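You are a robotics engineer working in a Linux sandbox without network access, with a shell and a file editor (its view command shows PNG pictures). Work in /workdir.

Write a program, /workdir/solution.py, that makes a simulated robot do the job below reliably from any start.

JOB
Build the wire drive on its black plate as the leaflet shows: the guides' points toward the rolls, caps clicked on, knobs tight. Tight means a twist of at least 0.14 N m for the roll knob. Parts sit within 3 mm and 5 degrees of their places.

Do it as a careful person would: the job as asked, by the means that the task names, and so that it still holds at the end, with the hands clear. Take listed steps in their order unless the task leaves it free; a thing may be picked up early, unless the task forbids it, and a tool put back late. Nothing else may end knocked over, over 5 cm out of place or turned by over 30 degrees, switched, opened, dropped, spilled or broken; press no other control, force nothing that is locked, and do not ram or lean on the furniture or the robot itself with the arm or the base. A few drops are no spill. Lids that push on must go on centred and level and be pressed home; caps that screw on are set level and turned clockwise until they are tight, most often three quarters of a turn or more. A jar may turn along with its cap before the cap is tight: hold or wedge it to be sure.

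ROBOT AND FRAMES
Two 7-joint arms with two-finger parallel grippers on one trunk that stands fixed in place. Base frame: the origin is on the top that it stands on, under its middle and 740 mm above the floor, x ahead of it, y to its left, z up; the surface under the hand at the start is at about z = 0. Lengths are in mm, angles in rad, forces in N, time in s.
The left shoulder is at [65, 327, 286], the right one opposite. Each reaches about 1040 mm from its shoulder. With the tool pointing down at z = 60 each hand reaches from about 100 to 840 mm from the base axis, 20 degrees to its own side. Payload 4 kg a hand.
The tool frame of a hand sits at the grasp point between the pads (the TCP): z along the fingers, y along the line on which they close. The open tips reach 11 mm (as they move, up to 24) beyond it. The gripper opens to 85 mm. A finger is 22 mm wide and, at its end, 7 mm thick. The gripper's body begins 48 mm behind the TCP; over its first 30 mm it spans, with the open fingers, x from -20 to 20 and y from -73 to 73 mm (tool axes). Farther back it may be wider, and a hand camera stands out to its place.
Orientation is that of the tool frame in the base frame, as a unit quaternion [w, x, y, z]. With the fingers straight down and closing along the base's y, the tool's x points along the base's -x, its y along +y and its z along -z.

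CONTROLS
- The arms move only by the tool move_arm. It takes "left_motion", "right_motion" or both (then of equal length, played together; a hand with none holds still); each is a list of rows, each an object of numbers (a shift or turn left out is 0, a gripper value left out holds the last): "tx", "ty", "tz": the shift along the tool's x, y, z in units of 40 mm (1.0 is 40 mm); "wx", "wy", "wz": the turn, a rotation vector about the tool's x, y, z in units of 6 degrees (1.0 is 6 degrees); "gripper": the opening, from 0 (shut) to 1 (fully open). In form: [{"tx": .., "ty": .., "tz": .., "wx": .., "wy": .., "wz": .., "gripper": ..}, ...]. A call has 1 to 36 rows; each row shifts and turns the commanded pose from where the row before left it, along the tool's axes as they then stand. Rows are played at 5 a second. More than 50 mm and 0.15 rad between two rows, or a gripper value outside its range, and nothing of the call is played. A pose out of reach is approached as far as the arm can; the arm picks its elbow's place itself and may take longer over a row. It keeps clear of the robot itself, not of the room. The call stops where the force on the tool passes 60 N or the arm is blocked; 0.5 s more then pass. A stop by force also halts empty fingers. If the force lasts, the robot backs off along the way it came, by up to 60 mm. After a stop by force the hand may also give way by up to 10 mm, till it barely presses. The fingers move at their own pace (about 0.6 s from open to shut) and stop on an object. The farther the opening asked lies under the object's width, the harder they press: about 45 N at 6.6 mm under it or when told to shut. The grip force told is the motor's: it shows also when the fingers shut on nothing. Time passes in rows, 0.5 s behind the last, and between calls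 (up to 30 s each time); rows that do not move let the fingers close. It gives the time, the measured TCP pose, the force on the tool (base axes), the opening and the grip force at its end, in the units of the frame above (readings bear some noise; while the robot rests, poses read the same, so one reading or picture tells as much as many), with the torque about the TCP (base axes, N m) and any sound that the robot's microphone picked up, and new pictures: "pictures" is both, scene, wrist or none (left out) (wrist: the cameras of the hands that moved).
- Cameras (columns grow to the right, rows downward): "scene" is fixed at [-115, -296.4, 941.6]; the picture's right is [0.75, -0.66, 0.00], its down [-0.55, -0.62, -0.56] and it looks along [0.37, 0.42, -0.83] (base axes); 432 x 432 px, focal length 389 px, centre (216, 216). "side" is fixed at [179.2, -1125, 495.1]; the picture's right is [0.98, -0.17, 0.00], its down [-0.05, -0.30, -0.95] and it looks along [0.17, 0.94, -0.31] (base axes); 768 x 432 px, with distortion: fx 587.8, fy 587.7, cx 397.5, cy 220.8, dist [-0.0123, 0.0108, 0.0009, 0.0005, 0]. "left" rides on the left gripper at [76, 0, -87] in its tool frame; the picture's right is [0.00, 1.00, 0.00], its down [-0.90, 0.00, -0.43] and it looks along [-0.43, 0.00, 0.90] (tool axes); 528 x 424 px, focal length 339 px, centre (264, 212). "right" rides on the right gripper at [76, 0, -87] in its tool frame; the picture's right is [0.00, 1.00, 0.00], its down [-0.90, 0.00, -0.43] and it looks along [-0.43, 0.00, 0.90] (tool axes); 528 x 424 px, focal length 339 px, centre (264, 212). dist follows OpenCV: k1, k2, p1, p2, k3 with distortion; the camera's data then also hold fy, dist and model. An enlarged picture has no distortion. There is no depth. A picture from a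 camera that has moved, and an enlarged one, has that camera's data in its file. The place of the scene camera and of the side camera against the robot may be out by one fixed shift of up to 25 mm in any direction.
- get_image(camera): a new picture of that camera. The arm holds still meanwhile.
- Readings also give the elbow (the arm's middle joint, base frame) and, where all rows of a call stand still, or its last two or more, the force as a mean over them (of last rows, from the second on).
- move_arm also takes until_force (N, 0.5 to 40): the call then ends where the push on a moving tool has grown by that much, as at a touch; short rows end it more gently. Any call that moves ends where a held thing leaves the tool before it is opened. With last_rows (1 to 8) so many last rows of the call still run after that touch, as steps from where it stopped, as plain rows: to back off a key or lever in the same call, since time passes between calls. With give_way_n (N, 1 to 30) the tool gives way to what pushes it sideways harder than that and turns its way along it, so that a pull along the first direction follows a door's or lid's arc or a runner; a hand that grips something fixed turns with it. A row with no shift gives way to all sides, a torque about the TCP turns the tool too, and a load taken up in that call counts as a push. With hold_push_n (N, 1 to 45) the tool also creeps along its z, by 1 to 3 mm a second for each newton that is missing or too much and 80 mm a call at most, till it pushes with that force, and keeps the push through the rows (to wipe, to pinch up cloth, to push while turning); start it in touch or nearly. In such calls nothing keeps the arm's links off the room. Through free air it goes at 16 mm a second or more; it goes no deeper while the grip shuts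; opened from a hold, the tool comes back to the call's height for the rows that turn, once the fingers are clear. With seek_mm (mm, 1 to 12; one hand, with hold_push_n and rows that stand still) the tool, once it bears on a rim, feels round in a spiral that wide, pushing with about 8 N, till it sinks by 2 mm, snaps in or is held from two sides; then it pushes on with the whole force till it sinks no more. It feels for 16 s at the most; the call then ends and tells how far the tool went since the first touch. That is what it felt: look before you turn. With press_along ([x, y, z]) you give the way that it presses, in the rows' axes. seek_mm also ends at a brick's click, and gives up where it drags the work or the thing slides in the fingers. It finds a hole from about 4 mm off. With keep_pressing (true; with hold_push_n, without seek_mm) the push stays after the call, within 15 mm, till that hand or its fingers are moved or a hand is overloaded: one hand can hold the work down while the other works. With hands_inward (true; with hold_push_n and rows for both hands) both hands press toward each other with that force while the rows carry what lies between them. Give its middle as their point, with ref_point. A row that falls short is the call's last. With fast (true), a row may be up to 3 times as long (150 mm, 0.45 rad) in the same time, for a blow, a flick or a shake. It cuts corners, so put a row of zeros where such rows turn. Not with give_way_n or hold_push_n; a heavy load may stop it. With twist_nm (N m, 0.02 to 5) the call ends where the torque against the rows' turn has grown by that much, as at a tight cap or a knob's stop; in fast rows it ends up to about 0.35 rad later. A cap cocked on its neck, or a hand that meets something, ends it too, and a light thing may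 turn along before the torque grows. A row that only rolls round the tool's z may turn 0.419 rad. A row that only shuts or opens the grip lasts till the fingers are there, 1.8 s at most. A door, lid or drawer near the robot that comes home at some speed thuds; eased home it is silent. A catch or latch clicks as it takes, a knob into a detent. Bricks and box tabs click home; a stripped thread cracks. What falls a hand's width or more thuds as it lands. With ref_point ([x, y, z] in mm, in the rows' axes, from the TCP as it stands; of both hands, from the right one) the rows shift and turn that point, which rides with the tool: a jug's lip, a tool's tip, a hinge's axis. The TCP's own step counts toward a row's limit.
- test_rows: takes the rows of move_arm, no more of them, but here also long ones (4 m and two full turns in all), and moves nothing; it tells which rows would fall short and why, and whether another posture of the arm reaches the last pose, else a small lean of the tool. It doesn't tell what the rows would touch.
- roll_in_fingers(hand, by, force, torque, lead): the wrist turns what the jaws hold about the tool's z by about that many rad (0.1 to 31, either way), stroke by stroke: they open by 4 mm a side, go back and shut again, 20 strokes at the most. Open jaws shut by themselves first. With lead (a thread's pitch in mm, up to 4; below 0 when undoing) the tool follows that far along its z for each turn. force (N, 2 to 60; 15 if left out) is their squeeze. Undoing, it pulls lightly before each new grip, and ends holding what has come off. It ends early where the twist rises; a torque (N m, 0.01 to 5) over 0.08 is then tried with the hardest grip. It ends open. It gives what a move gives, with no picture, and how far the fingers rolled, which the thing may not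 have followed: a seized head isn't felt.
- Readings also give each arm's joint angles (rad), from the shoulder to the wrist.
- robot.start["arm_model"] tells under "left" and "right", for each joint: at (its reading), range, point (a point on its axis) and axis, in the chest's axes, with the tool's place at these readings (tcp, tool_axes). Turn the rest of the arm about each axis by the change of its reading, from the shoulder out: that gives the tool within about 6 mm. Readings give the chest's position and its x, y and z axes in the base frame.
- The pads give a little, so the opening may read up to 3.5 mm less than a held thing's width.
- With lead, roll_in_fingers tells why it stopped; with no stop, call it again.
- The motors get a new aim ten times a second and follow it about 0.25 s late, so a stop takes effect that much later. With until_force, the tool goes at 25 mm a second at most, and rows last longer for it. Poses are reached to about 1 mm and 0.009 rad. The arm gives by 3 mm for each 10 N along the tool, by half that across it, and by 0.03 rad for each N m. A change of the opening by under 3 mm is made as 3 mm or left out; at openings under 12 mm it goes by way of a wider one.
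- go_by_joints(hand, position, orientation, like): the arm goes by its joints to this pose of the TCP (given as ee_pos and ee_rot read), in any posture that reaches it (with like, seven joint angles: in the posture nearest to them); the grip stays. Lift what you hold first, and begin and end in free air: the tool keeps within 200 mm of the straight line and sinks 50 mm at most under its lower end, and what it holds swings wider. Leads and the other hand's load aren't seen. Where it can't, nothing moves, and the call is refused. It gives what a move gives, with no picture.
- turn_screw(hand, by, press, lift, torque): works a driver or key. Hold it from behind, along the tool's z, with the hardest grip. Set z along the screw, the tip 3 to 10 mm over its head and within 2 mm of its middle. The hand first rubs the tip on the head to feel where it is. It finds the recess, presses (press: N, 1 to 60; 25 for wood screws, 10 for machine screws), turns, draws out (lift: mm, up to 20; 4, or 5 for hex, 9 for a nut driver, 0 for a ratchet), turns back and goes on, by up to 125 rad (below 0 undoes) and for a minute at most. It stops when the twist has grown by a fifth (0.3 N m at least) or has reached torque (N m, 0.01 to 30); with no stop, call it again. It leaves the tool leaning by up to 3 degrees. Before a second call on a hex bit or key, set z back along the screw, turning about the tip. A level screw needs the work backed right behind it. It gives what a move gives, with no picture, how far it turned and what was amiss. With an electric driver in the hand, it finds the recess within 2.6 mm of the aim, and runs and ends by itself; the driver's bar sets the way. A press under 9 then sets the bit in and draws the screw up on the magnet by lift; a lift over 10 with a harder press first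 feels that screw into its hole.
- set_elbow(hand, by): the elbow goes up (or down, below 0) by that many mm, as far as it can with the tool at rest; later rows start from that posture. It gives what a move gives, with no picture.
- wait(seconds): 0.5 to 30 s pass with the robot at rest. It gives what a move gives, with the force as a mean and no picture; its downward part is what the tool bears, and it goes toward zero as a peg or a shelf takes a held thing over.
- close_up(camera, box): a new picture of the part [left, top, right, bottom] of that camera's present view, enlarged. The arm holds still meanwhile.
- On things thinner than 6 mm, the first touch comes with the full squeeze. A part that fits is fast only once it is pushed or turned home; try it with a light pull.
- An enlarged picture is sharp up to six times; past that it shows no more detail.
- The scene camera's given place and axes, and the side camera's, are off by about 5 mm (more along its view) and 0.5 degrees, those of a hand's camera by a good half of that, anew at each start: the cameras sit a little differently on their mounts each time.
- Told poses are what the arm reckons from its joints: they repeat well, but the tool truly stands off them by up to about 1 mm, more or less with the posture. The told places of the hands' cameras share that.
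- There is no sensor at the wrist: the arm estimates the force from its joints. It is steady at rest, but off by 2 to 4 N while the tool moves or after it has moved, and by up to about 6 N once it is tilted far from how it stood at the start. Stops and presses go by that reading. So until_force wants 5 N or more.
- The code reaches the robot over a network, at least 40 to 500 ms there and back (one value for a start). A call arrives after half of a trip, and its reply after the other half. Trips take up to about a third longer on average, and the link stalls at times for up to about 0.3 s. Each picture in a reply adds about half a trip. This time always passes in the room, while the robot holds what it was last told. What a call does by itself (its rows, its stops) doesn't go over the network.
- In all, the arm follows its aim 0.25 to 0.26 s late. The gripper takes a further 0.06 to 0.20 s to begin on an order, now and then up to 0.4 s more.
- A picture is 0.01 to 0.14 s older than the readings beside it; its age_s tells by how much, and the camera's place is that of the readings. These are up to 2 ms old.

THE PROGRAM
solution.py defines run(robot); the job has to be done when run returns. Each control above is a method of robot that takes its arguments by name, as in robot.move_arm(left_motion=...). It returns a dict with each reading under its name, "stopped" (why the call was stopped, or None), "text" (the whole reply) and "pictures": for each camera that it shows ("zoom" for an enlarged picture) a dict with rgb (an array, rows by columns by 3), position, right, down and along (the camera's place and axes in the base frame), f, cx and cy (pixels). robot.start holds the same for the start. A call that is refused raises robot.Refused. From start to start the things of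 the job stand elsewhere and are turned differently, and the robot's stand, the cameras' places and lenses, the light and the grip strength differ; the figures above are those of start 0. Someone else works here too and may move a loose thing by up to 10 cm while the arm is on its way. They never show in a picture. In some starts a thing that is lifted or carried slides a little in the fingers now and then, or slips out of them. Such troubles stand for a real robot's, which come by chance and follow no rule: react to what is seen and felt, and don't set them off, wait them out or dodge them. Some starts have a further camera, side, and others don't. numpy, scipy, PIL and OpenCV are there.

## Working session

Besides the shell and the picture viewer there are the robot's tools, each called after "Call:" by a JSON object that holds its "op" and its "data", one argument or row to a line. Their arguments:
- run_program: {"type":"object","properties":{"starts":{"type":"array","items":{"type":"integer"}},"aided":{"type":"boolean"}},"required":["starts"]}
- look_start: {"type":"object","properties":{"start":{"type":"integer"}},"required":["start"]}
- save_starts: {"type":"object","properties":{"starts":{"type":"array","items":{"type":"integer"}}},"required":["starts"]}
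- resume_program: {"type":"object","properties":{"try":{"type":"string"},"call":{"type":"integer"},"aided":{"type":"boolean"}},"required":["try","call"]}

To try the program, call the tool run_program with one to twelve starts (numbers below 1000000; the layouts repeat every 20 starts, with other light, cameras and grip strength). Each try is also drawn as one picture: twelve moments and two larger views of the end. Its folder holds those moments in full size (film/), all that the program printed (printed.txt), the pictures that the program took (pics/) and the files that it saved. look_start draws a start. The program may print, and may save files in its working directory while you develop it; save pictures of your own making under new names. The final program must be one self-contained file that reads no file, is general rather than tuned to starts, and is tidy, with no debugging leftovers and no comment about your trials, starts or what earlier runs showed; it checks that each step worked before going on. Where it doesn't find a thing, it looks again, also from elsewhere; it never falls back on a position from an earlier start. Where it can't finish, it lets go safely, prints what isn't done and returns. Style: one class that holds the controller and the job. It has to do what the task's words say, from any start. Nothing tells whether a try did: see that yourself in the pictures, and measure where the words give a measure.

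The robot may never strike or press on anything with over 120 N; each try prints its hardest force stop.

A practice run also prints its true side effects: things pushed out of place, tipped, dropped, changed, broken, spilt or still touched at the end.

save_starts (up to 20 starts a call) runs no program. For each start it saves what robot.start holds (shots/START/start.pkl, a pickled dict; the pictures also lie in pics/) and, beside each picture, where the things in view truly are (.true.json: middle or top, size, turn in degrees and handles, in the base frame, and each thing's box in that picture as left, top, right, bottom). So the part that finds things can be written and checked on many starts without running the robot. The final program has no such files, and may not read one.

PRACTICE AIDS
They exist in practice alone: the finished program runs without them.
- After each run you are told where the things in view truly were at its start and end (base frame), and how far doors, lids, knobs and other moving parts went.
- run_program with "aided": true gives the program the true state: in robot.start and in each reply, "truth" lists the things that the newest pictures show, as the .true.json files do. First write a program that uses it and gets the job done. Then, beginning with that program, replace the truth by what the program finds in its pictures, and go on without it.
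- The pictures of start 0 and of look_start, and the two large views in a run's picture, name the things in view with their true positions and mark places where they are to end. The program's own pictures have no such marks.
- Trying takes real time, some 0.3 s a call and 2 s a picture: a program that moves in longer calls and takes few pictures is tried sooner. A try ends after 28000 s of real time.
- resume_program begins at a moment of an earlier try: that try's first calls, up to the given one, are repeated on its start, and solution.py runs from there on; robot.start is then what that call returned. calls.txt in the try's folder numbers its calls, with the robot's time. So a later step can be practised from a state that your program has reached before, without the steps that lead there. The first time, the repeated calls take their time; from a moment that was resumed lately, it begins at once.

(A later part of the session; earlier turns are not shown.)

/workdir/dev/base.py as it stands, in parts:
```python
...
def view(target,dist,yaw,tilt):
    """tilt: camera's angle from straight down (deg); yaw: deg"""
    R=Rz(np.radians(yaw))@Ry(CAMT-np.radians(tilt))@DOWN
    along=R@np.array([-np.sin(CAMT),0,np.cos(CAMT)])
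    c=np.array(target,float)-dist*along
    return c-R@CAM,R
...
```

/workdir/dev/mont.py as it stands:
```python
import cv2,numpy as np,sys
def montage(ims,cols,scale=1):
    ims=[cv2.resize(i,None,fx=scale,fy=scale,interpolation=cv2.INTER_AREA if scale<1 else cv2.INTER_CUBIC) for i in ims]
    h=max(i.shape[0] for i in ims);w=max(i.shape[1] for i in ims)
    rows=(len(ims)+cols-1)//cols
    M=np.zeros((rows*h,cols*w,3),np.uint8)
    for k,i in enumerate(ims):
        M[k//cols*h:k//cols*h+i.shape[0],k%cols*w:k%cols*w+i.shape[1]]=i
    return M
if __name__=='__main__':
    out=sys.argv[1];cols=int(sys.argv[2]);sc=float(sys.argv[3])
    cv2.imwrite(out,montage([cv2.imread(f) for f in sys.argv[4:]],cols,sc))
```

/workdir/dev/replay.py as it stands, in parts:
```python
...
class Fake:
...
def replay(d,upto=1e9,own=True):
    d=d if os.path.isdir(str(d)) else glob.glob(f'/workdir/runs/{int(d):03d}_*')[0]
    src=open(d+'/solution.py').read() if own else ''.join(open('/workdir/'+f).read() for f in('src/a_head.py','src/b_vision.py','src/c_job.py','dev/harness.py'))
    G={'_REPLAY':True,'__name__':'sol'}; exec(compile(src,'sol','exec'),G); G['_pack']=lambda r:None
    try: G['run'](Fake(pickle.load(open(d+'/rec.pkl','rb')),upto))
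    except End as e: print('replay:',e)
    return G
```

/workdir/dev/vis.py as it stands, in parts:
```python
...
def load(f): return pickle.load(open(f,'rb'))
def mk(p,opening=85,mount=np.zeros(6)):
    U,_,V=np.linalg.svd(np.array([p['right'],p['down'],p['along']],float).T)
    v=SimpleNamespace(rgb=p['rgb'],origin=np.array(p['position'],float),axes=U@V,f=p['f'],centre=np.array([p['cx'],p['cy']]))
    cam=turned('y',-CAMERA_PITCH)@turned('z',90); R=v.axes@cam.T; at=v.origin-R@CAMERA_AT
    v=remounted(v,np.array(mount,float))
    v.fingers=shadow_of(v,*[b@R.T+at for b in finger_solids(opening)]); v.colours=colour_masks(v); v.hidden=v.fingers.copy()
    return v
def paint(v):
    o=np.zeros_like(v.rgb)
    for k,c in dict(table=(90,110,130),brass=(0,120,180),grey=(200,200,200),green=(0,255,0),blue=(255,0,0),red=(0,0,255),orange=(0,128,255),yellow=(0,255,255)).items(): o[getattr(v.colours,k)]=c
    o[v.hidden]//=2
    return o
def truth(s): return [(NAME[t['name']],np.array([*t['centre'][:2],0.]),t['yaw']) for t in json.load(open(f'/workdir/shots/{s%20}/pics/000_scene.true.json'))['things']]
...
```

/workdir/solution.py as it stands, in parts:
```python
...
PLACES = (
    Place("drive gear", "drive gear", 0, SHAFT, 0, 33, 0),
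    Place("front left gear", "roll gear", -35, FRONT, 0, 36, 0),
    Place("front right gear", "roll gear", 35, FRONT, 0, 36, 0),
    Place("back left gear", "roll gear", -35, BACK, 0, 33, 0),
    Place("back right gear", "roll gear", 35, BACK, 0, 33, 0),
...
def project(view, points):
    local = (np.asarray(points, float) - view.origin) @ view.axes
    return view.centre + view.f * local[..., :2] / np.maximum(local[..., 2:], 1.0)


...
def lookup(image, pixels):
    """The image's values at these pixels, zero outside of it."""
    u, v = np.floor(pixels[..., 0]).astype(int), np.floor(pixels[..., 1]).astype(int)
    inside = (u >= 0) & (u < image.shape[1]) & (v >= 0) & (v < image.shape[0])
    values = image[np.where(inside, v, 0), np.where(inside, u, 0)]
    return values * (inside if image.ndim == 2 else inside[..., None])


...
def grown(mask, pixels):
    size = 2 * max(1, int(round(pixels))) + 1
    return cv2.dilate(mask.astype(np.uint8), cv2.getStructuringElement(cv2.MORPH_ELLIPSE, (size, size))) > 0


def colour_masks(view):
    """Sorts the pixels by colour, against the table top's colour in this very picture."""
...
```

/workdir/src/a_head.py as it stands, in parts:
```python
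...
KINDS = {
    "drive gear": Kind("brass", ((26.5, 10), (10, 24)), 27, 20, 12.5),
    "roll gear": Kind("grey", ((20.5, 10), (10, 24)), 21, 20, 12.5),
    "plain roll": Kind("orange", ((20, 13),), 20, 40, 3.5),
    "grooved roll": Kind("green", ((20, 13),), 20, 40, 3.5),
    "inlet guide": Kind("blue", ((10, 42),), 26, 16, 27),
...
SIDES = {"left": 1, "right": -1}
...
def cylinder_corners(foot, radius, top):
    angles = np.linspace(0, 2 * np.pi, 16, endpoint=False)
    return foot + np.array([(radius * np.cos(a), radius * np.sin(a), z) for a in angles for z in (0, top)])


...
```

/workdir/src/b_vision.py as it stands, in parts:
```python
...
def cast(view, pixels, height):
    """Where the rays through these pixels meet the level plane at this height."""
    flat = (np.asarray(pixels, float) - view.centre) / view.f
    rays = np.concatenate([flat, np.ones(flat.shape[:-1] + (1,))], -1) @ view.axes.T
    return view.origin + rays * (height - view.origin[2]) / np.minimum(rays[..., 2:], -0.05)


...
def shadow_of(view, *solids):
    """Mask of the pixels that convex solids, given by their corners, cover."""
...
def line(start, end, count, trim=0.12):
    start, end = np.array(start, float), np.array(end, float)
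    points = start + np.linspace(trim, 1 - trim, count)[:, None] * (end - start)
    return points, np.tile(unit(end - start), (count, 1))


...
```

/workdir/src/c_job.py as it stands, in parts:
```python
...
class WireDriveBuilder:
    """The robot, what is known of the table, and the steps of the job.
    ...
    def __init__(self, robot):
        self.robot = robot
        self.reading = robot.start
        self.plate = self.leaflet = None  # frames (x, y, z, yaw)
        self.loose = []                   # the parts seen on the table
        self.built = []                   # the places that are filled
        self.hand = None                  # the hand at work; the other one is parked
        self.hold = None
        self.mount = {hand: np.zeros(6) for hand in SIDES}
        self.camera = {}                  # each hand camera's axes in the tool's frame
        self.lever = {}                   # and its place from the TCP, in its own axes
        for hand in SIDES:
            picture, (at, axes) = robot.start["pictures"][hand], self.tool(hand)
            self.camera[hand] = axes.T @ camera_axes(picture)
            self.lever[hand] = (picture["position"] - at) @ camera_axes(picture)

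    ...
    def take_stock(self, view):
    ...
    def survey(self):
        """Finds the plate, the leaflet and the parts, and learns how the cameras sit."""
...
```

```bash
cd /workdir; L=runs/011_start0/log.txt; grep -n "INSTALL" $L; sed -n '/INSTALL drive gear/,/INSTALL front right/p' $L | cut -c1-190
```

```text
67:  51  102.2 INSTALL drive gear
106:  70  133.4 INSTALL front left gear
149:  91  176.5 INSTALL front right gear
189: 109  203.5 INSTALL back left gear
229: 127  234.9 INSTALL back right gear
  51  102.2 INSTALL drive gear
  51  102.2   PICK drive gear
  52  105.5     > move r 1  [395.0 126.0 209.5] F [0.8 0.9 0.6] w 30.0 j 1.4 0.8 0.9 1.2 -0.6 1.4 -1.3 
  52  105.5     TRAVEL P(203.2,44.6,106.3,y-225.0,l0.0)
  53  107.7       > set_ r 0 {'by': 200} [395.1 126.1 209.7] F [1.0 0.9 -0.3] w 30.0 j 1.1 0.7 0.3 1.2 -0.2 1.3 -1.6 {'right hand out of reach, approached as far as the arm can': 'row 1'}
  54  110.3       > move r 9  [202.6 44.8 107.3] F [0.5 1.1 0.1] w 30.0 j 1.4 0.5 0.3 2.0 -0.2 0.7 -1.8 
  54  110.3     INSPECT <drive gear [203.2  44.6]>
  55  110.3       > get_image
  56  110.3       > close_up
  56  110.3       fit_edges drive gear [203.08  44.14   0.11  70.86   0.     0.  ] d [-0.47  0.21  0.11 -1.14  0.    0.  ] share 0.99
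  56  110.3       = True
  56  110.3     GRIP <drive gear [203.1  44.1]> P(203.1,44.1,36.3,y-225.0,l0.0) 20
  56  110.3       TRAVEL P(203.1,44.1,106.3,y-225.0,l0.0)
  57  112.8         > move r 3  [203.7 44.5 105.8] F [-0.1 1.4 -0.2] w 30.0 j 1.4 0.5 0.3 2.0 -0.2 0.7 -1.8 
  58  114.1       > move r 3  [202.7 43.8 66.4] F [0.3 0.6 0.2] w 30.0 j 1.4 0.6 0.2 2.0 -0.2 0.6 -1.8 
  59  116.5       > move r 3 {'until_force': 12} [203.0 44.2 36.5] F [0.4 0.3 1.0] w 30.0 j 1.3 0.6 0.2 2.0 -0.2 0.5 -1.8 
  60  117.8       > move r 1  [203.1 44.3 36.6] F [0.8 0.4 1.0] w 21.8 j 1.3 0.6 0.2 2.0 -0.2 0.5 -1.8 
  60  117.8       FORGET <drive gear [203.1  44.1]>
  61  119.3       > move r 4  [203.0 44.3 105.8] F [0.4 1.2 -3.2] w 21.8 j 1.4 0.5 0.3 2.0 -0.2 0.7 -1.8 
  61  119.3       = True
  61  119.3     = H(drive gear,[ 0.04  0.   36.6 ],l0.1,t295.9,w21.8)
  61  119.3   FIT drive gear
  61  119.3     TRAVEL P(341.9,90.1,144.6,y-205.8,l0.1)
  62  121.5       > move r 7  [341.9 90.0 144.3] F [0.8 0.3 -1.8] w 21.8 j 1.1 0.6 0.2 1.5 -0.1 1.0 -1.3 
  63  121.5     > get_image
  63  121.5     MEASURE_HOLD view
  64  121.5       > close_up
  64  121.5       fit_edges drive gear [342.84  89.16 109.15  89.     0.3    0.66] d [ 0.47 -0.18  1.45 -1.1   0.16  0.38] share 0.98
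  64  121.5       = H(drive gear,[ 1.33  0.25 35.15],l0.5,t-65.2,w21.8)
  64  121.5     LOCATE_PLATE view
  64  121.5       fit_edges plate [375.85  90.11  50.   -90.02   0.     0.  ] d [ 0.04 -0.01  0.   -0.04] share 0.98
  64  121.5       = [ 0.04 -0.01  0.   -0.04]
  65  123.8     > move r 3  [340.8 91.2 126.8] F [0.0 0.7 -1.4] w 21.8 j 1.1 0.6 0.2 1.6 -0.1 0.9 -1.3 
  66  125.1     > move r 3  [340.9 91.3 122.1] F [0.0 1.4 -0.6] w 21.8 j 1.1 0.7 0.2 1.6 -0.1 0.9 -1.3 
  67  127.8     > move r 3 {'until_force': 8} [341.4 90.5 86.3] F [0.7 -2.4 2.2] w 21.8 j 1.1 0.7 0.2 1.6 -0.1 0.8 -1.3 
  67  127.8     PUSH_HOME P(340.7,91.0,85.1,y-204.8,l0.5) drive gear
  68  130.2       > move r 8 {'hold_push_n': 12} [341.5 90.6 86.2] F [-1.0 -4.9 10.8] w 21.8 j 1.1 0.7 0.2 1.6 -0.1 0.8 -1.3 
  69  131.7       > move r 1  [341.5 90.7 86.3] F [0.4 0.4 -0.2] w 30.4 j 1.1 0.7 0.2 1.6 -0.1 0.8 -1.3 
  70  133.4     > move r 4  [340.9 90.8 142.5] F [1.2 0.8 -0.9] w 30.4 j 1.1 0.6 0.2 1.6 -0.1 1.0 -1.3 
  70  133.4 INSTALL front left gear
  70  133.4   PICK roll gear
  71  136.2     > move r 8  [340.8 90.8 344.5] F [1.3 0.8 -0.6] w 30.4 j 1.1 0.5 0.2 1.1 -0.1 1.6 -1.4 
  72  143.9     > go_b r 0  [220.3 -589.9 345.2] F [0.9 1.8 0.4] w 30.4 j -0.7 -0.0 0.3 1.8 0.0 1.4 1.0 
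  73  145.3     > move l 1  [220.4 590.1 344.8] F [0.6 -1.0 0.5] w 30.0 j -0.8 -0.0 0.2 1.8 0.0 1.4 1.0 
  73  145.3     TRAVEL P(380.6,408.6,106.3,y75.0,l0.0)
  74  149.2       > go_b l 0  [380.3 408.2 344.8] F [1.4 -1.0 0.1] w 30.0 j -0.4 0.1 -0.2 1.7 0.0 1.4 2.1 
  75  151.8       > move l 9  [380.0 407.9 106.5] F [1.1 -1.4 -0.2] w 30.0 j -0.3 0.4 -0.1 2.2 0.1 0.6 2.0 
  75  151.8     INSPECT <roll gear [380.6 408.6]>
  76  151.8       > get_image
  77  151.8       > close_up
  77  151.8       fit_edges roll gear [381.44 407.34   0.03   0.     0.     0.  ] d [0.03 0.32 0.03 0.   0.   0.  ] share 0.99
  77  151.8       fit_edges middle guide [379.71 401.42  -0.02  78.74   0.     0.  ] d [ 0.1  -0.2  -0.02  0.74  0.    0.  ] share 0.43
  77  151.8       fit_edges knob [382.5  408.16   0.02   0.     0.     0.  ] d [-0.11 -0.06  0.02  0.    0.    0.  ] share 0.38
  77  151.8       = True
  77  151.8     GRIP <roll gear [381.4 407.3]> P(381.4,407.3,36.3,y75.0,l0.0) 20
  77  151.8       TRAVEL P(381.4,407.3,106.3,y75.0,l0.0)
  78  154.4         > move l 3  [381.5 408.2 106.5] F [0.8 -0.8 -0.6] w 30.0 j -0.3 0.4 -0.1 2.2 0.1 0.6 2.0 
  79  155.9       > move l 4  [381.4 406.6 66.2] F [1.9 0.3 -0.8] w 30.0 j -0.3 0.5 -0.1 2.2 0.1 0.5 2.0 
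  80  158.3       > move l 3 {'until_force': 12} [382.0 407.4 36.1] F [0.3 -0.2 0.1] w 30.0 j -0.3 0.6 -0.1 2.2 0.1 0.3 2.0 
  81  159.6       > move l 1  [382.0 407.5 36.3] F [0.0 -0.2 0.8] w 21.8 j -0.3 0.6 -0.1 2.2 0.1 0.3 2.0 
  81  159.6       FORGET <roll gear [381.4 407.3]>
  82  161.2       > move l 4  [381.0 407.1 105.9] F [0.5 0.6 -2.2] w 21.8 j -0.3 0.4 -0.1 2.2 0.1 0.6 2.0 
  82  161.2       = True
  82  161.2     = H(roll gear,[ 0.11  0.   36.3 ],l0.3,t-75.0,w21.8)
  82  161.2   FIT front left gear
  82  161.2     TRAVEL P(373.4,125.4,144.3,y75.0,l0.3)
  83  164.1       > move l 11  [372.5 124.8 145.0] F [1.1 -1.3 -0.5] w 21.8 j 0.5 0.4 -0.2 2.0 0.1 0.8 1.2 
  84  164.1     > get_image
  84  164.1     MEASURE_HOLD view
  85  164.1       > close_up
  85  164.1       fit_edges roll gear [372.47 124.18 108.97  -0.21  -0.18   0.06] d [ 0.1  -0.16  0.26  0.    0.09 -0.01] share 0.83
  85  164.1       = H(roll gear,[ 0.24 -0.14 36.04],l0.4,t-75.0,w21.8)
  85  164.1     LOCATE_PLATE view
  85  164.1       fit_edges plate [375.29  89.67  50.   -90.16   0.     0.  ] d [-0.53 -0.45  0.   -0.18] share 0.77
  85  164.1       = [-0.53 -0.45  0.   -0.18]
  86  166.4     > move l 3  [373.0 125.9 130.7] F [1.7 -0.2 -1.1] w 21.8 j 0.5 0.4 -0.2 2.0 0.1 0.7 1.2 
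  87  167.7     > move l 3  [372.9 125.2 126.1] F [0.6 -1.0 -0.8] w 21.8 j 0.5 0.4 -0.1 2.0 0.1 0.7 1.2 
  88  170.5     > move l 4 {'until_force': 8} [373.0 124.1 86.2] F [-0.9 -3.0 2.3] w 21.8 j 0.5 0.5 -0.1 2.1 0.1 0.6 1.2 
  88  170.5     PUSH_HOME P(372.9,125.2,86.0,y75.0,l0.4) front left gear
  89  172.8       > move l 8 {'hold_push_n': 12} [373.0 124.2 86.1] F [-1.3 -3.3 9.6] w 21.8 j 0.5 0.5 -0.1 2.1 0.1 0.6 1.2 
  90  175.0       > move l 1  [372.8 124.3 86.0] F [1.1 -0.7 -0.3] w 30.0 j 0.5 0.5 -0.1 2.1 0.1 0.6 1.2 
  91  176.5     > move l 4  [372.8 124.6 143.1] F [1.2 -1.6 0.2] w 30.0 j 0.4 0.4 -0.2 2.0 0.1 0.8 1.2 
  91  176.5 INSTALL front right gear
```

```bash
cd /workdir; L=runs/011_start0/log.txt; sed -n '229,330p' $L | cut -c1-200 | grep -v "go_b\|get_image\|close_up\|wait"
```

```text
 127  234.9 INSTALL back right gear
 127  234.9   PICK roll gear
 128  237.3     > move l 8  [413.2 123.9 344.7] F [0.6 0.1 -0.5] w 30.0 j 0.7 0.2 0.2 1.5 -0.0 1.4 0.0 
 130  243.4     > move r 1  [220.5 -589.9 345.2] F [0.7 1.9 0.3] w 30.4 j -0.7 -0.0 0.3 1.8 0.0 1.4 1.0 
 130  243.4     TRAVEL P(150.7,138.8,108.0,y-75.0,l12.0)
 132  252.6       > move r 9  [151.2 138.9 107.8] F [0.1 1.0 0.3] w 30.4 j 1.3 0.5 0.0 1.9 -0.2 0.5 0.7 
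 132  252.6     INSPECT <roll gear [150.4 139.7]>
 134  252.6       fit_edges roll gear [153.18 138.21  -0.17   0.     0.     0.  ] d [ 0.27 -0.65 -0.17  0.    0.    0.  ] share 0.96
 134  252.6       fit_edges middle guide [152.36 145.31  -0.04  53.61   0.     0.  ] d [ 0.05 -0.15 -0.04 -0.39  0.    0.  ] share 0.60
 134  252.6       fit_edges knob [151.77 142.38  -0.03   0.     0.     0.  ] d [ 0.06 -0.09 -0.03  0.    0.    0.  ] share 0.48
 134  252.6       = True
 134  252.6     !! the fingers missed the roll gear
 134  252.6   RECOVER
 134  252.6     LOOK_ROUND
 134  252.6       TRAVEL P(166.9,113.1,228.8,y-60.0,l25.0)
 135  255.7         > move r 6  [167.1 113.5 229.9] F [1.5 0.9 -1.0] w 30.4 j 0.9 0.3 -0.2 1.9 -0.4 0.8 1.3 
 136  255.7   PICK roll gear
 136  255.7     SEARCH roll gear
 137  258.1       > move r 5  [167.4 113.3 344.5] F [1.2 2.4 -0.5] w 30.4 j 0.9 0.2 -0.2 1.6 -0.4 1.1 1.1 
 178  345.6       FORGET <middle guide [  60.5 -194.6]>
 182  357.5       = [<middle guide [555.4 386. ]> <outlet guide [232.3 142.4]> <roll gear [153.2 138.2]> <plain roll [ 553.  -203.3]> <plain roll [ 138.  -216.1]> <grooved roll [ 422.2 -118.8]> <groov
 184  363.7     > move r 1  [220.1 -590.0 344.7] F [0.8 1.7 -1.4] w 30.4 j -0.7 -0.0 0.3 1.8 0.0 1.4 1.0 
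 184  363.7     TRAVEL P(48.6,183.8,106.3,y-210.0,l0.0)
 186  376.1       > move r 9  [49.5 184.3 106.3] F [0.1 2.2 -0.3] w 30.4 j 1.7 0.7 0.3 1.6 -0.2 0.9 -1.9 
 186  376.1     INSPECT <roll gear [ 48.6 183.8]>
 187  376.1       FORGET <roll gear [ 48.6 183.8]>
 187  376.1       = False
 187  376.1     !! the roll gear isn't where it was seen
 187  376.1   RECOVER
 187  376.1     LOOK_ROUND
 187  376.1       TRAVEL P(19.3,183.6,228.8,y-180.0,l25.0)
 188  379.7         > move r 8  [19.3 183.3 229.5] F [1.4 0.6 -1.3] w 30.4 j 1.8 0.6 -0.2 1.3 0.5 1.4 -2.1 
 189  379.7   PICK roll gear
 189  379.7     SEARCH roll gear
 190  382.1       > move r 5  [19.8 183.1 344.7] F [1.7 0.6 -0.9] w 30.4 j 1.8 0.6 -0.1 1.0 0.5 1.7 -1.9 
```

```bash
cd /workdir; cat > /tmp/r.py <<'EOF'
exec(open('dev/replay.py').read())
G=replay(11,134); B=G['_B']
for p in B.loose: print(p.name,p.foot.round(),round(p.error,1),dict(p.votes))
EOF
python3 /tmp/r.py; sed -n '/^ 182/,$p' runs/011_start0/log.txt | grep "INSPECT"; ls runs/011_start0/pics | head -40 | tr '\n' ' '
```

```text
Starting over with the back right gear: the fingers missed the roll gear.
replay: end
middle guide [555. 386.   0.] 8.4 {'middle guide': np.float64(0.23410465532969005)}
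outlet guide [232. 142.  -0.] 4.3 {'outlet guide': np.float64(0.9785300307388293)}
roll gear [153. 138.  -0.] 0.5 {'roll gear': 10}
plain roll [ 552. -203.    0.] 8.0 {'plain roll': np.float64(0.5593694878674524)}
plain roll [ 138. -216.    0.] 7.9 {'plain roll': np.float64(0.22916029199341018)}
grooved roll [ 421. -119.    0.] 8.1 {'grooved roll': np.float64(0.6633688853590494)}
grooved roll [116. -74.   0.] 6.0 {'grooved roll': np.float64(0.6005405956983674)}
cap [ 399. -232.    0.] 10.0 {'cap': np.float64(0.3809054645250196)}
knob [ 289. -129.    0.] 8.6 {'knob': np.float64(0.6428991833614222)}
cap [350. -89.   0.] 7.3 {'cap': np.float64(0.619241118212172)}
cap [188. -41.   0.] 3.8 {'cap': np.float64(0.457539948750901)}
knob [ 410. -314.    0.] 8.9 {'knob': np.float64(0.1128528557485936)}
middle guide [155. 121.   0.] 6.5 {'middle guide': np.float64(0.15424217229340176)}
knob [454. 130.   0.] 8.4 {'knob': np.float64(0.11845301603436671)}
knob [453.  53.  -0.] 8.5 {'knob': np.float64(0.11751314301154984)}
 186  376.1     INSPECT <roll gear [ 48.6 183.8]>
 239  503.3     INSPECT <roll gear [ 49.3 184.2]>
 292  631.0     INSPECT <roll gear [ 48.5 184.2]>
 345  761.6     INSPECT <roll gear [ 49.8 184.8]>
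 398  890.4     INSPECT <roll gear [ 49.5 184.5]>
 451 1017.9     INSPECT <roll gear [ 49.4 185. ]>
 504 1146.6     INSPECT <roll gear [ 48.  183.3]>
000_left.json 000_left.png 000_right.json 000_right.png 000_scene.json 000_scene.png 000_side.json 000_side.png 009_right.json 009_right.png 013_right.json 013_right.png 017_right.json 017_right.png 020_right.json 020_right.png 025_left.json 025_left.png 029_left.json 029_left.png 033_left.json 033_left.png 036_left.json 036_left.png 041_left.json 041_left.png 045_left.json 045_left.png 049_left.json 049_left.png 057_right.json 057_right.png 061_right.json 061_right.png 065_right.json 065_right.png 070_right.json 070_right.png 071_zoom.json 071_zoom.png 
```

```bash
cd /workdir; cat >> dev/replay.py <<'EOF'
def views_of(run,upto=1e9):
    """replays and gives every view that went into take_stock, with the builder's state then"""
    d=run if os.path.isdir(str(run)) else glob.glob(f'/workdir/runs/{int(run):03d}_*')[0]
    G={'_REPLAY':True,'__name__':'sol'}; exec(compile(open(d+'/solution.py').read(),'sol','exec'),G); G['_pack']=lambda r:None
    out=[]; C=G['WireDriveBuilder']; f=C.take_stock
    def g(self,view):
        f(self,view); out.append(dict(n=G['_ST']['n'],view={k:v for k,v in vars(view).items() if k not in('colours','hidden')},plate=self.plate.copy(),leaflet=self.leaflet.copy(),built=len(self.built),held=self.hold is not None,hand=self.hand,cal=bool(self.mount[self.hand].any())))
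    C.take_stock=g
    import io,contextlib
    with contextlib.redirect_stdout(io.StringIO()):
        try: G['run'](Fake(pickle.load(open(d+'/rec.pkl','rb')),upto))
        except End: pass
    return out,G
EOF
mkdir -p data; cat > /tmp/r.py <<'EOF'
exec(open('dev/replay.py').read())
V,G=views_of(11,240); pickle.dump(V,open('data/views_011.pkl','wb')); print(len(V))
EOF
python3 /tmp/r.py
cat > /tmp/t4.py <<'EOF'
exec(open('dev/vis.py').read()); exec(open('src/c_job.py').read())
T=truth(0)+[('cap',np.array([399,-232,0.]),0)]
ims=[]
for r in load('data/views_011.pkl'):
    v=SimpleNamespace(**r['view']); v.colours=colour_masks(v)
    b=WireDriveBuilder.__new__(WireDriveBuilder); b.plate,b.leaflet,b.loose=r['plate'],r['leaflet'],[]; b.built=list(PLACES[:r['built']])
    b.take_stock(v); out=[]; im=paint(v)
    for p in b.loose:
        d,k=min((np.linalg.norm(p.foot-x[1]),x[0]) for x in T)
        if d>9 or k!=p.name: out.append(f'FP {p.name} {p.foot[:2].round()} d{d:.0f} {k}'); cv2.circle(im,tuple(project(v,p.foot).astype(int)),22,(0,0,255),1)
    for n,f,_ in T:
        u=project(v,f+[0,0,10])
        if 'gear' in n and r['built']>0: continue
        if (u>20).all() and (u<[508,404]).all() and not lookup(grown(v.hidden,10),u) and v.origin[2]>.8*np.linalg.norm((f-v.origin)[:2]) and not any(np.linalg.norm(f-x.foot)<15 for x in b.loose): out.append(f'miss {n} {u.round()}'); cv2.circle(im,tuple(u.astype(int)),22,(255,255,0),1)
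    if out: print(r['n'],out); ims+=[v.rgb[...,::-1],im]
cv2.imwrite('dev/m1.png',montage(ims[:24],4,.75))
EOF
python3 /tmp/t4.py
```

```text
55
36 ['FP middle guide [462. 202.] d18 roll gear']
39 ['FP middle guide [169. 149.] d20 roll gear', 'miss outlet guide [155. 204.]', 'miss cap [264. 331.]']
45 ['FP cap [351. -95.] d9 cap', 'miss cap [34. 87.]']
48 ['FP roll gear [144. 141.] d10 roll gear', 'FP outlet guide [216. 146.] d13 outlet guide', 'FP roll gear [454. 126.] d93 roll gear', 'miss cap [195. 332.]']
51 ['FP roll gear [453.  52.] d167 roll gear', 'FP roll gear [453. 133.] d86 roll gear', 'miss inlet guide [219. 340.]']
51 ['FP middle guide [162. 143.] d10 roll gear', 'miss inlet guide [361. 228.]']
51 ['miss cap [422. 178.]']
51 ['miss inlet guide [243. 350.]']
51 ['miss knob [167. 238.]']
55 ['FP middle guide [155. 121.] d17 roll gear']
63 ['miss drive gear [385. 300.]', 'miss cap [496. 274.]']
120 ['FP knob [454. 130.] d89 roll gear', 'FP knob [453.  53.] d166 roll gear']
143 ['miss knob [166. 238.]']
146 ['miss cap [100. 246.]']
153 ['miss inlet guide [362. 227.]']
159 ['miss cap [421. 179.]']
162 ['miss inlet guide [243. 352.]']
166 ['FP middle guide [  60. -195.] d81 plain roll']
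172 ['miss cap [233. 392.]']
182 ['FP roll gear [ 49. 184.] d114 roll gear', 'miss inlet guide [347.  50.]']
196 ['miss knob [167. 239.]']
199 ['miss cap [101. 247.]']
206 ['miss inlet guide [361. 229.]']
212 ['miss cap [422. 180.]']
215 ['miss inlet guide [244. 351.]']
219 ['FP middle guide [  59. -192.] d83 plain roll']
225 ['miss cap [233. 393.]']
235 ['FP roll gear [ 49. 184.] d114 roll gear']
```

View /workdir/dev/m1.png

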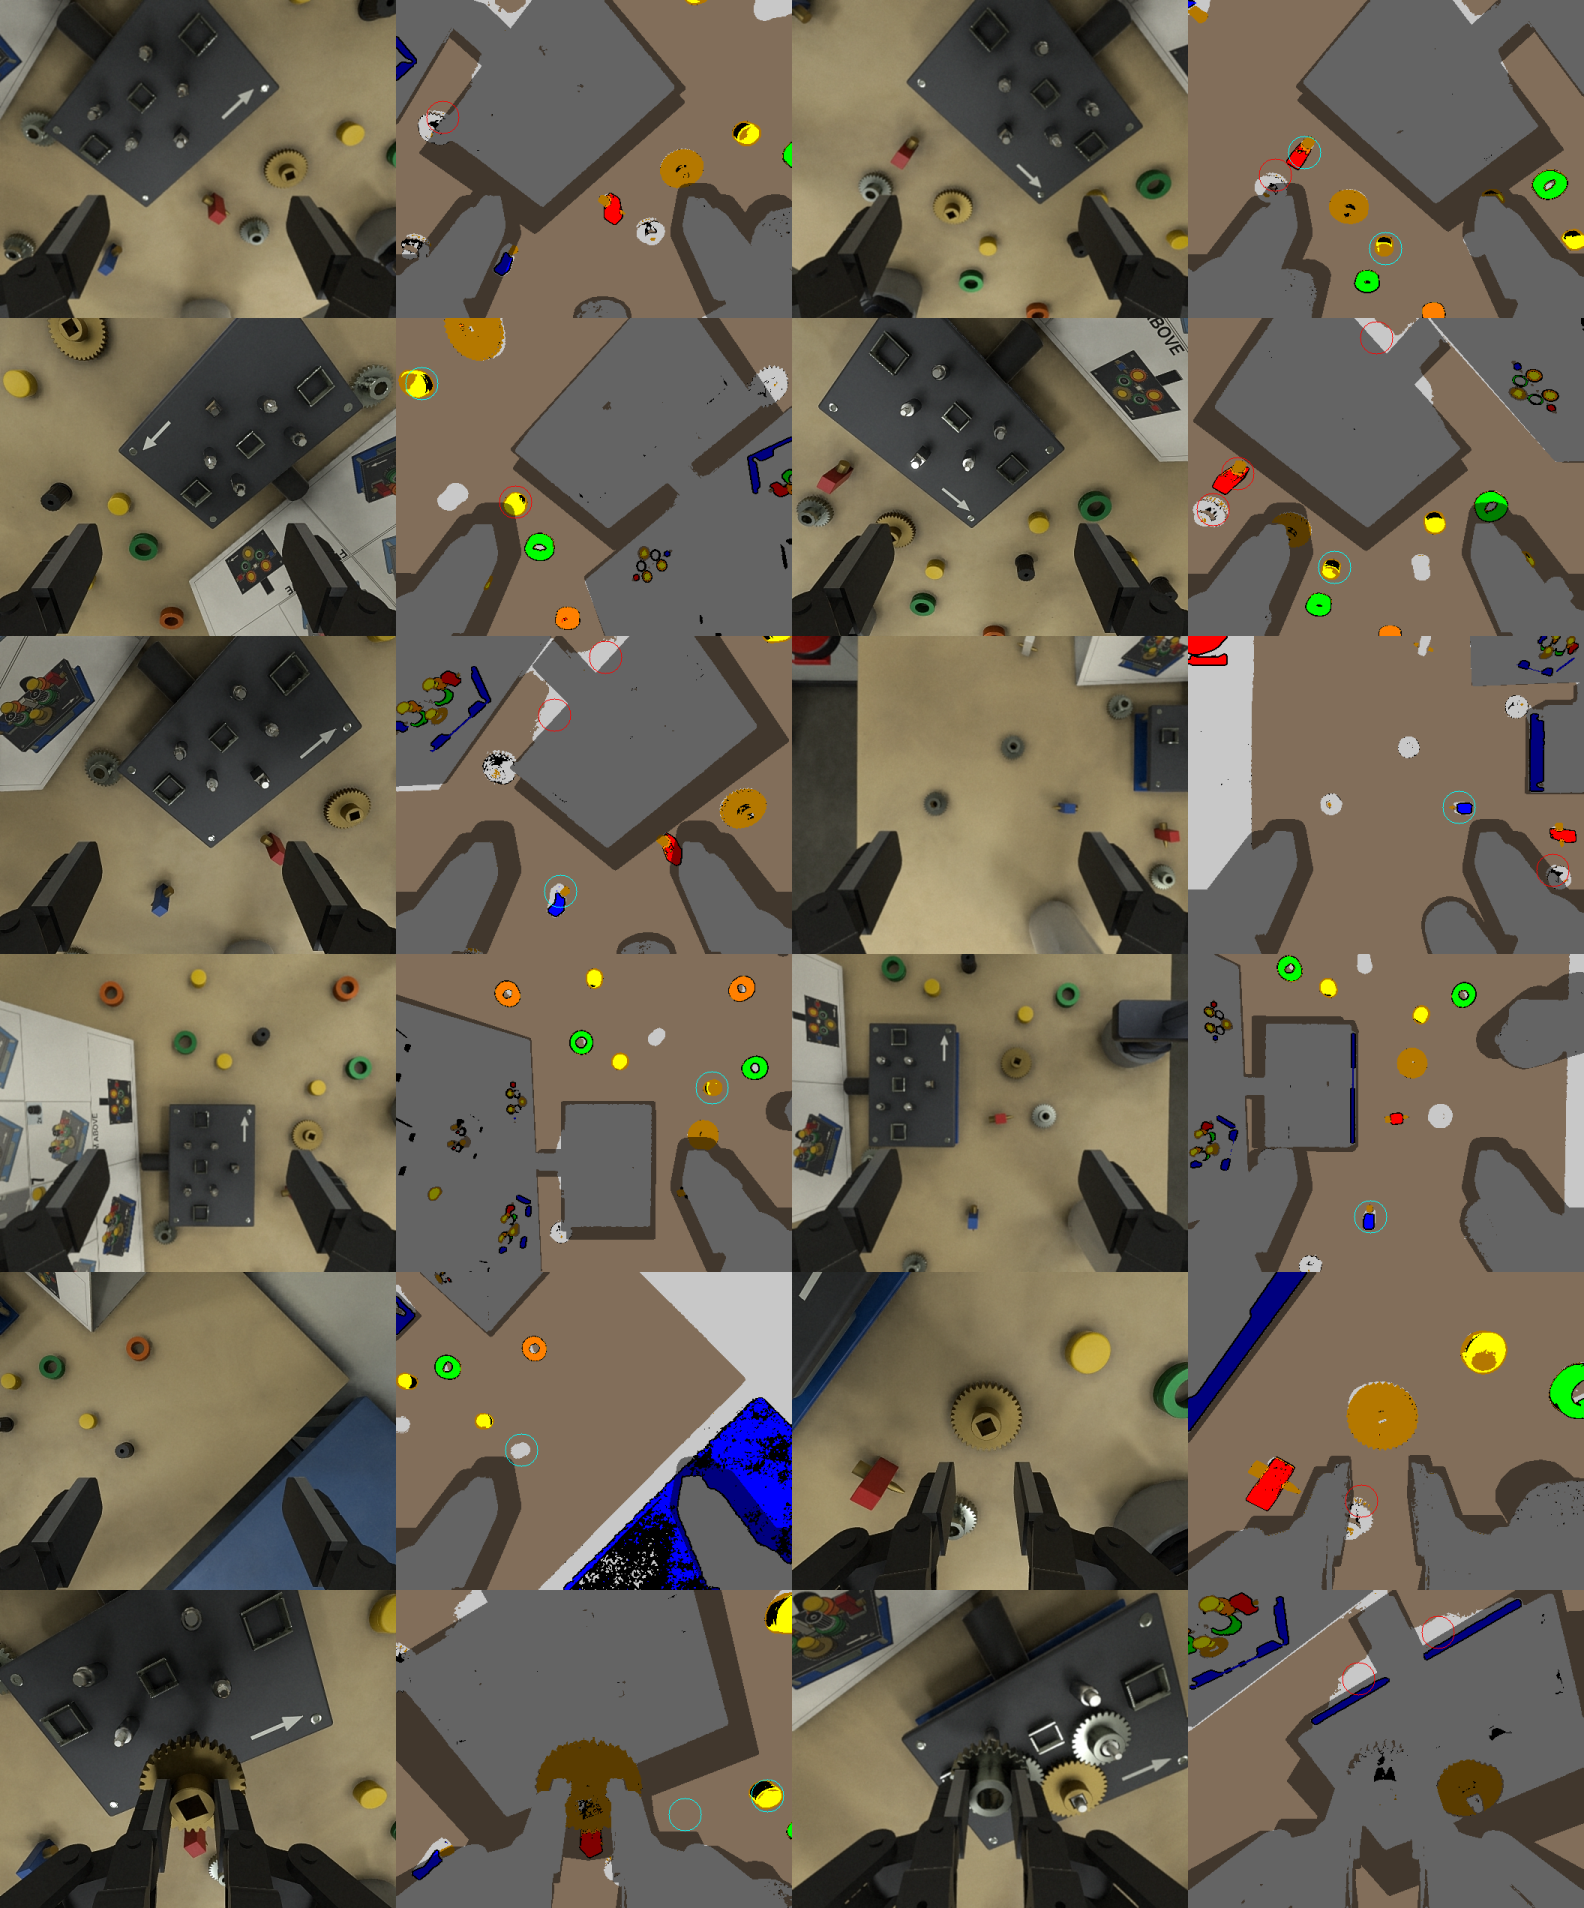

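```bash
cd /workdir; cat > /tmp/t5.py <<'EOF'
exec(open('dev/vis.py').read()); exec(open('src/c_job.py').read())
def feats(view):
    log = np.log(cv2.GaussianBlur(view.rgb.astype(np.float32), (0, 0), 0.7) + 8)
    w, t, l = log[..., 0] - log[..., 1], log[..., 1] - log[..., 2], log.mean(2)
    m=view.colours.table; return np.stack([x-np.median(x[m]) for x in (w,t,l)],-1)
S={}
def add(v,T,plate=None):
    F=feats(v); allm=np.zeros(v.fingers.shape,bool)
    for n,f,_ in T:
        k=KINDS[n]
        o=shadow_of(v,*(cylinder_corners(f,r-3.5,t-2) for r,t in k.body))&~grown(v.fingers,14)
        allm|=shadow_of(v,cylinder_corners(f,k.reach+8,k.body[-1][1]+5))
        if o.sum()>30 and v.origin[2]>.8*np.linalg.norm((f-v.origin)[:2]):
            x=F[o]; S.setdefault(n,[]).append(x[np.random.choice(len(x),120)])
    return F,allm
for s in range(20):
    for h in SIDES: add(mk(load(f'shots/{s}/start.pkl')['pictures'][h]),truth(s))
for p in load('runs/009_start19/survey.pkl'): add(mk(p),truth(19))
for r in load('data/views_011.pkl'):
    if r['n']>60 or not r['cal']: continue
    v=SimpleNamespace(**r['view']); v.colours=colour_masks(v)
    b=WireDriveBuilder.__new__(WireDriveBuilder); b.plate,b.leaflet,b.loose=r['plate'],r['leaflet'],[]; b.take_stock(v)
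    F,allm=add(v,truth(0)+[('cap',np.array([399,-232,0.]),0)])
    g=cast(v,np.stack(np.meshgrid(np.arange(528),np.arange(424)),-1),0)
    m=~allm&~grown(v.hidden,4)&(g[...,0]>70)&(g[...,0]<640)&(abs(g[...,1])<560)
    x=F[m]; S.setdefault('table',[]).append(x[np.random.choice(len(x),300)]); x=x[x[:,2]<-.45]
    if len(x): S['table'].append(x[np.random.choice(len(x),200)])
ims=[]
for n,x in S.items():
    x=np.vstack(x); im=np.full((300,600,3),255,np.uint8)
    for k,(a,b,rng) in enumerate(((1,0,1.5),(1,2,2.0))):
        for g in np.arange(-2,2.1,.5):
            c=(0,0,0) if g==0 else (215,215,215)
            cv2.line(im,(int(k*300+150+g*100),0),(int(k*300+150+g*100),299),c) if abs(g)<=1.5 else 0
            yy=int((150 if k==0 else 100)-g*100); cv2.line(im,(k*300,yy),(k*300+299,yy),c)
        u=np.clip(150+x[:,a]*100,0,299).astype(int)+k*300; w=np.clip((150 if k==0 else 100)-x[:,b]*100,0,299).astype(int)
        im[w,u]=(200,0,0) if k==0 else (0,0,200)
    cv2.putText(im,n+' (tan,warm) (tan,light)',(5,15),0,.5,(0,100,0)); ims.append(im)
cv2.imwrite('dev/m1.png',montage(ims,3,.88))
EOF
python3 /tmp/t5.py
```

```text
(no output)
```

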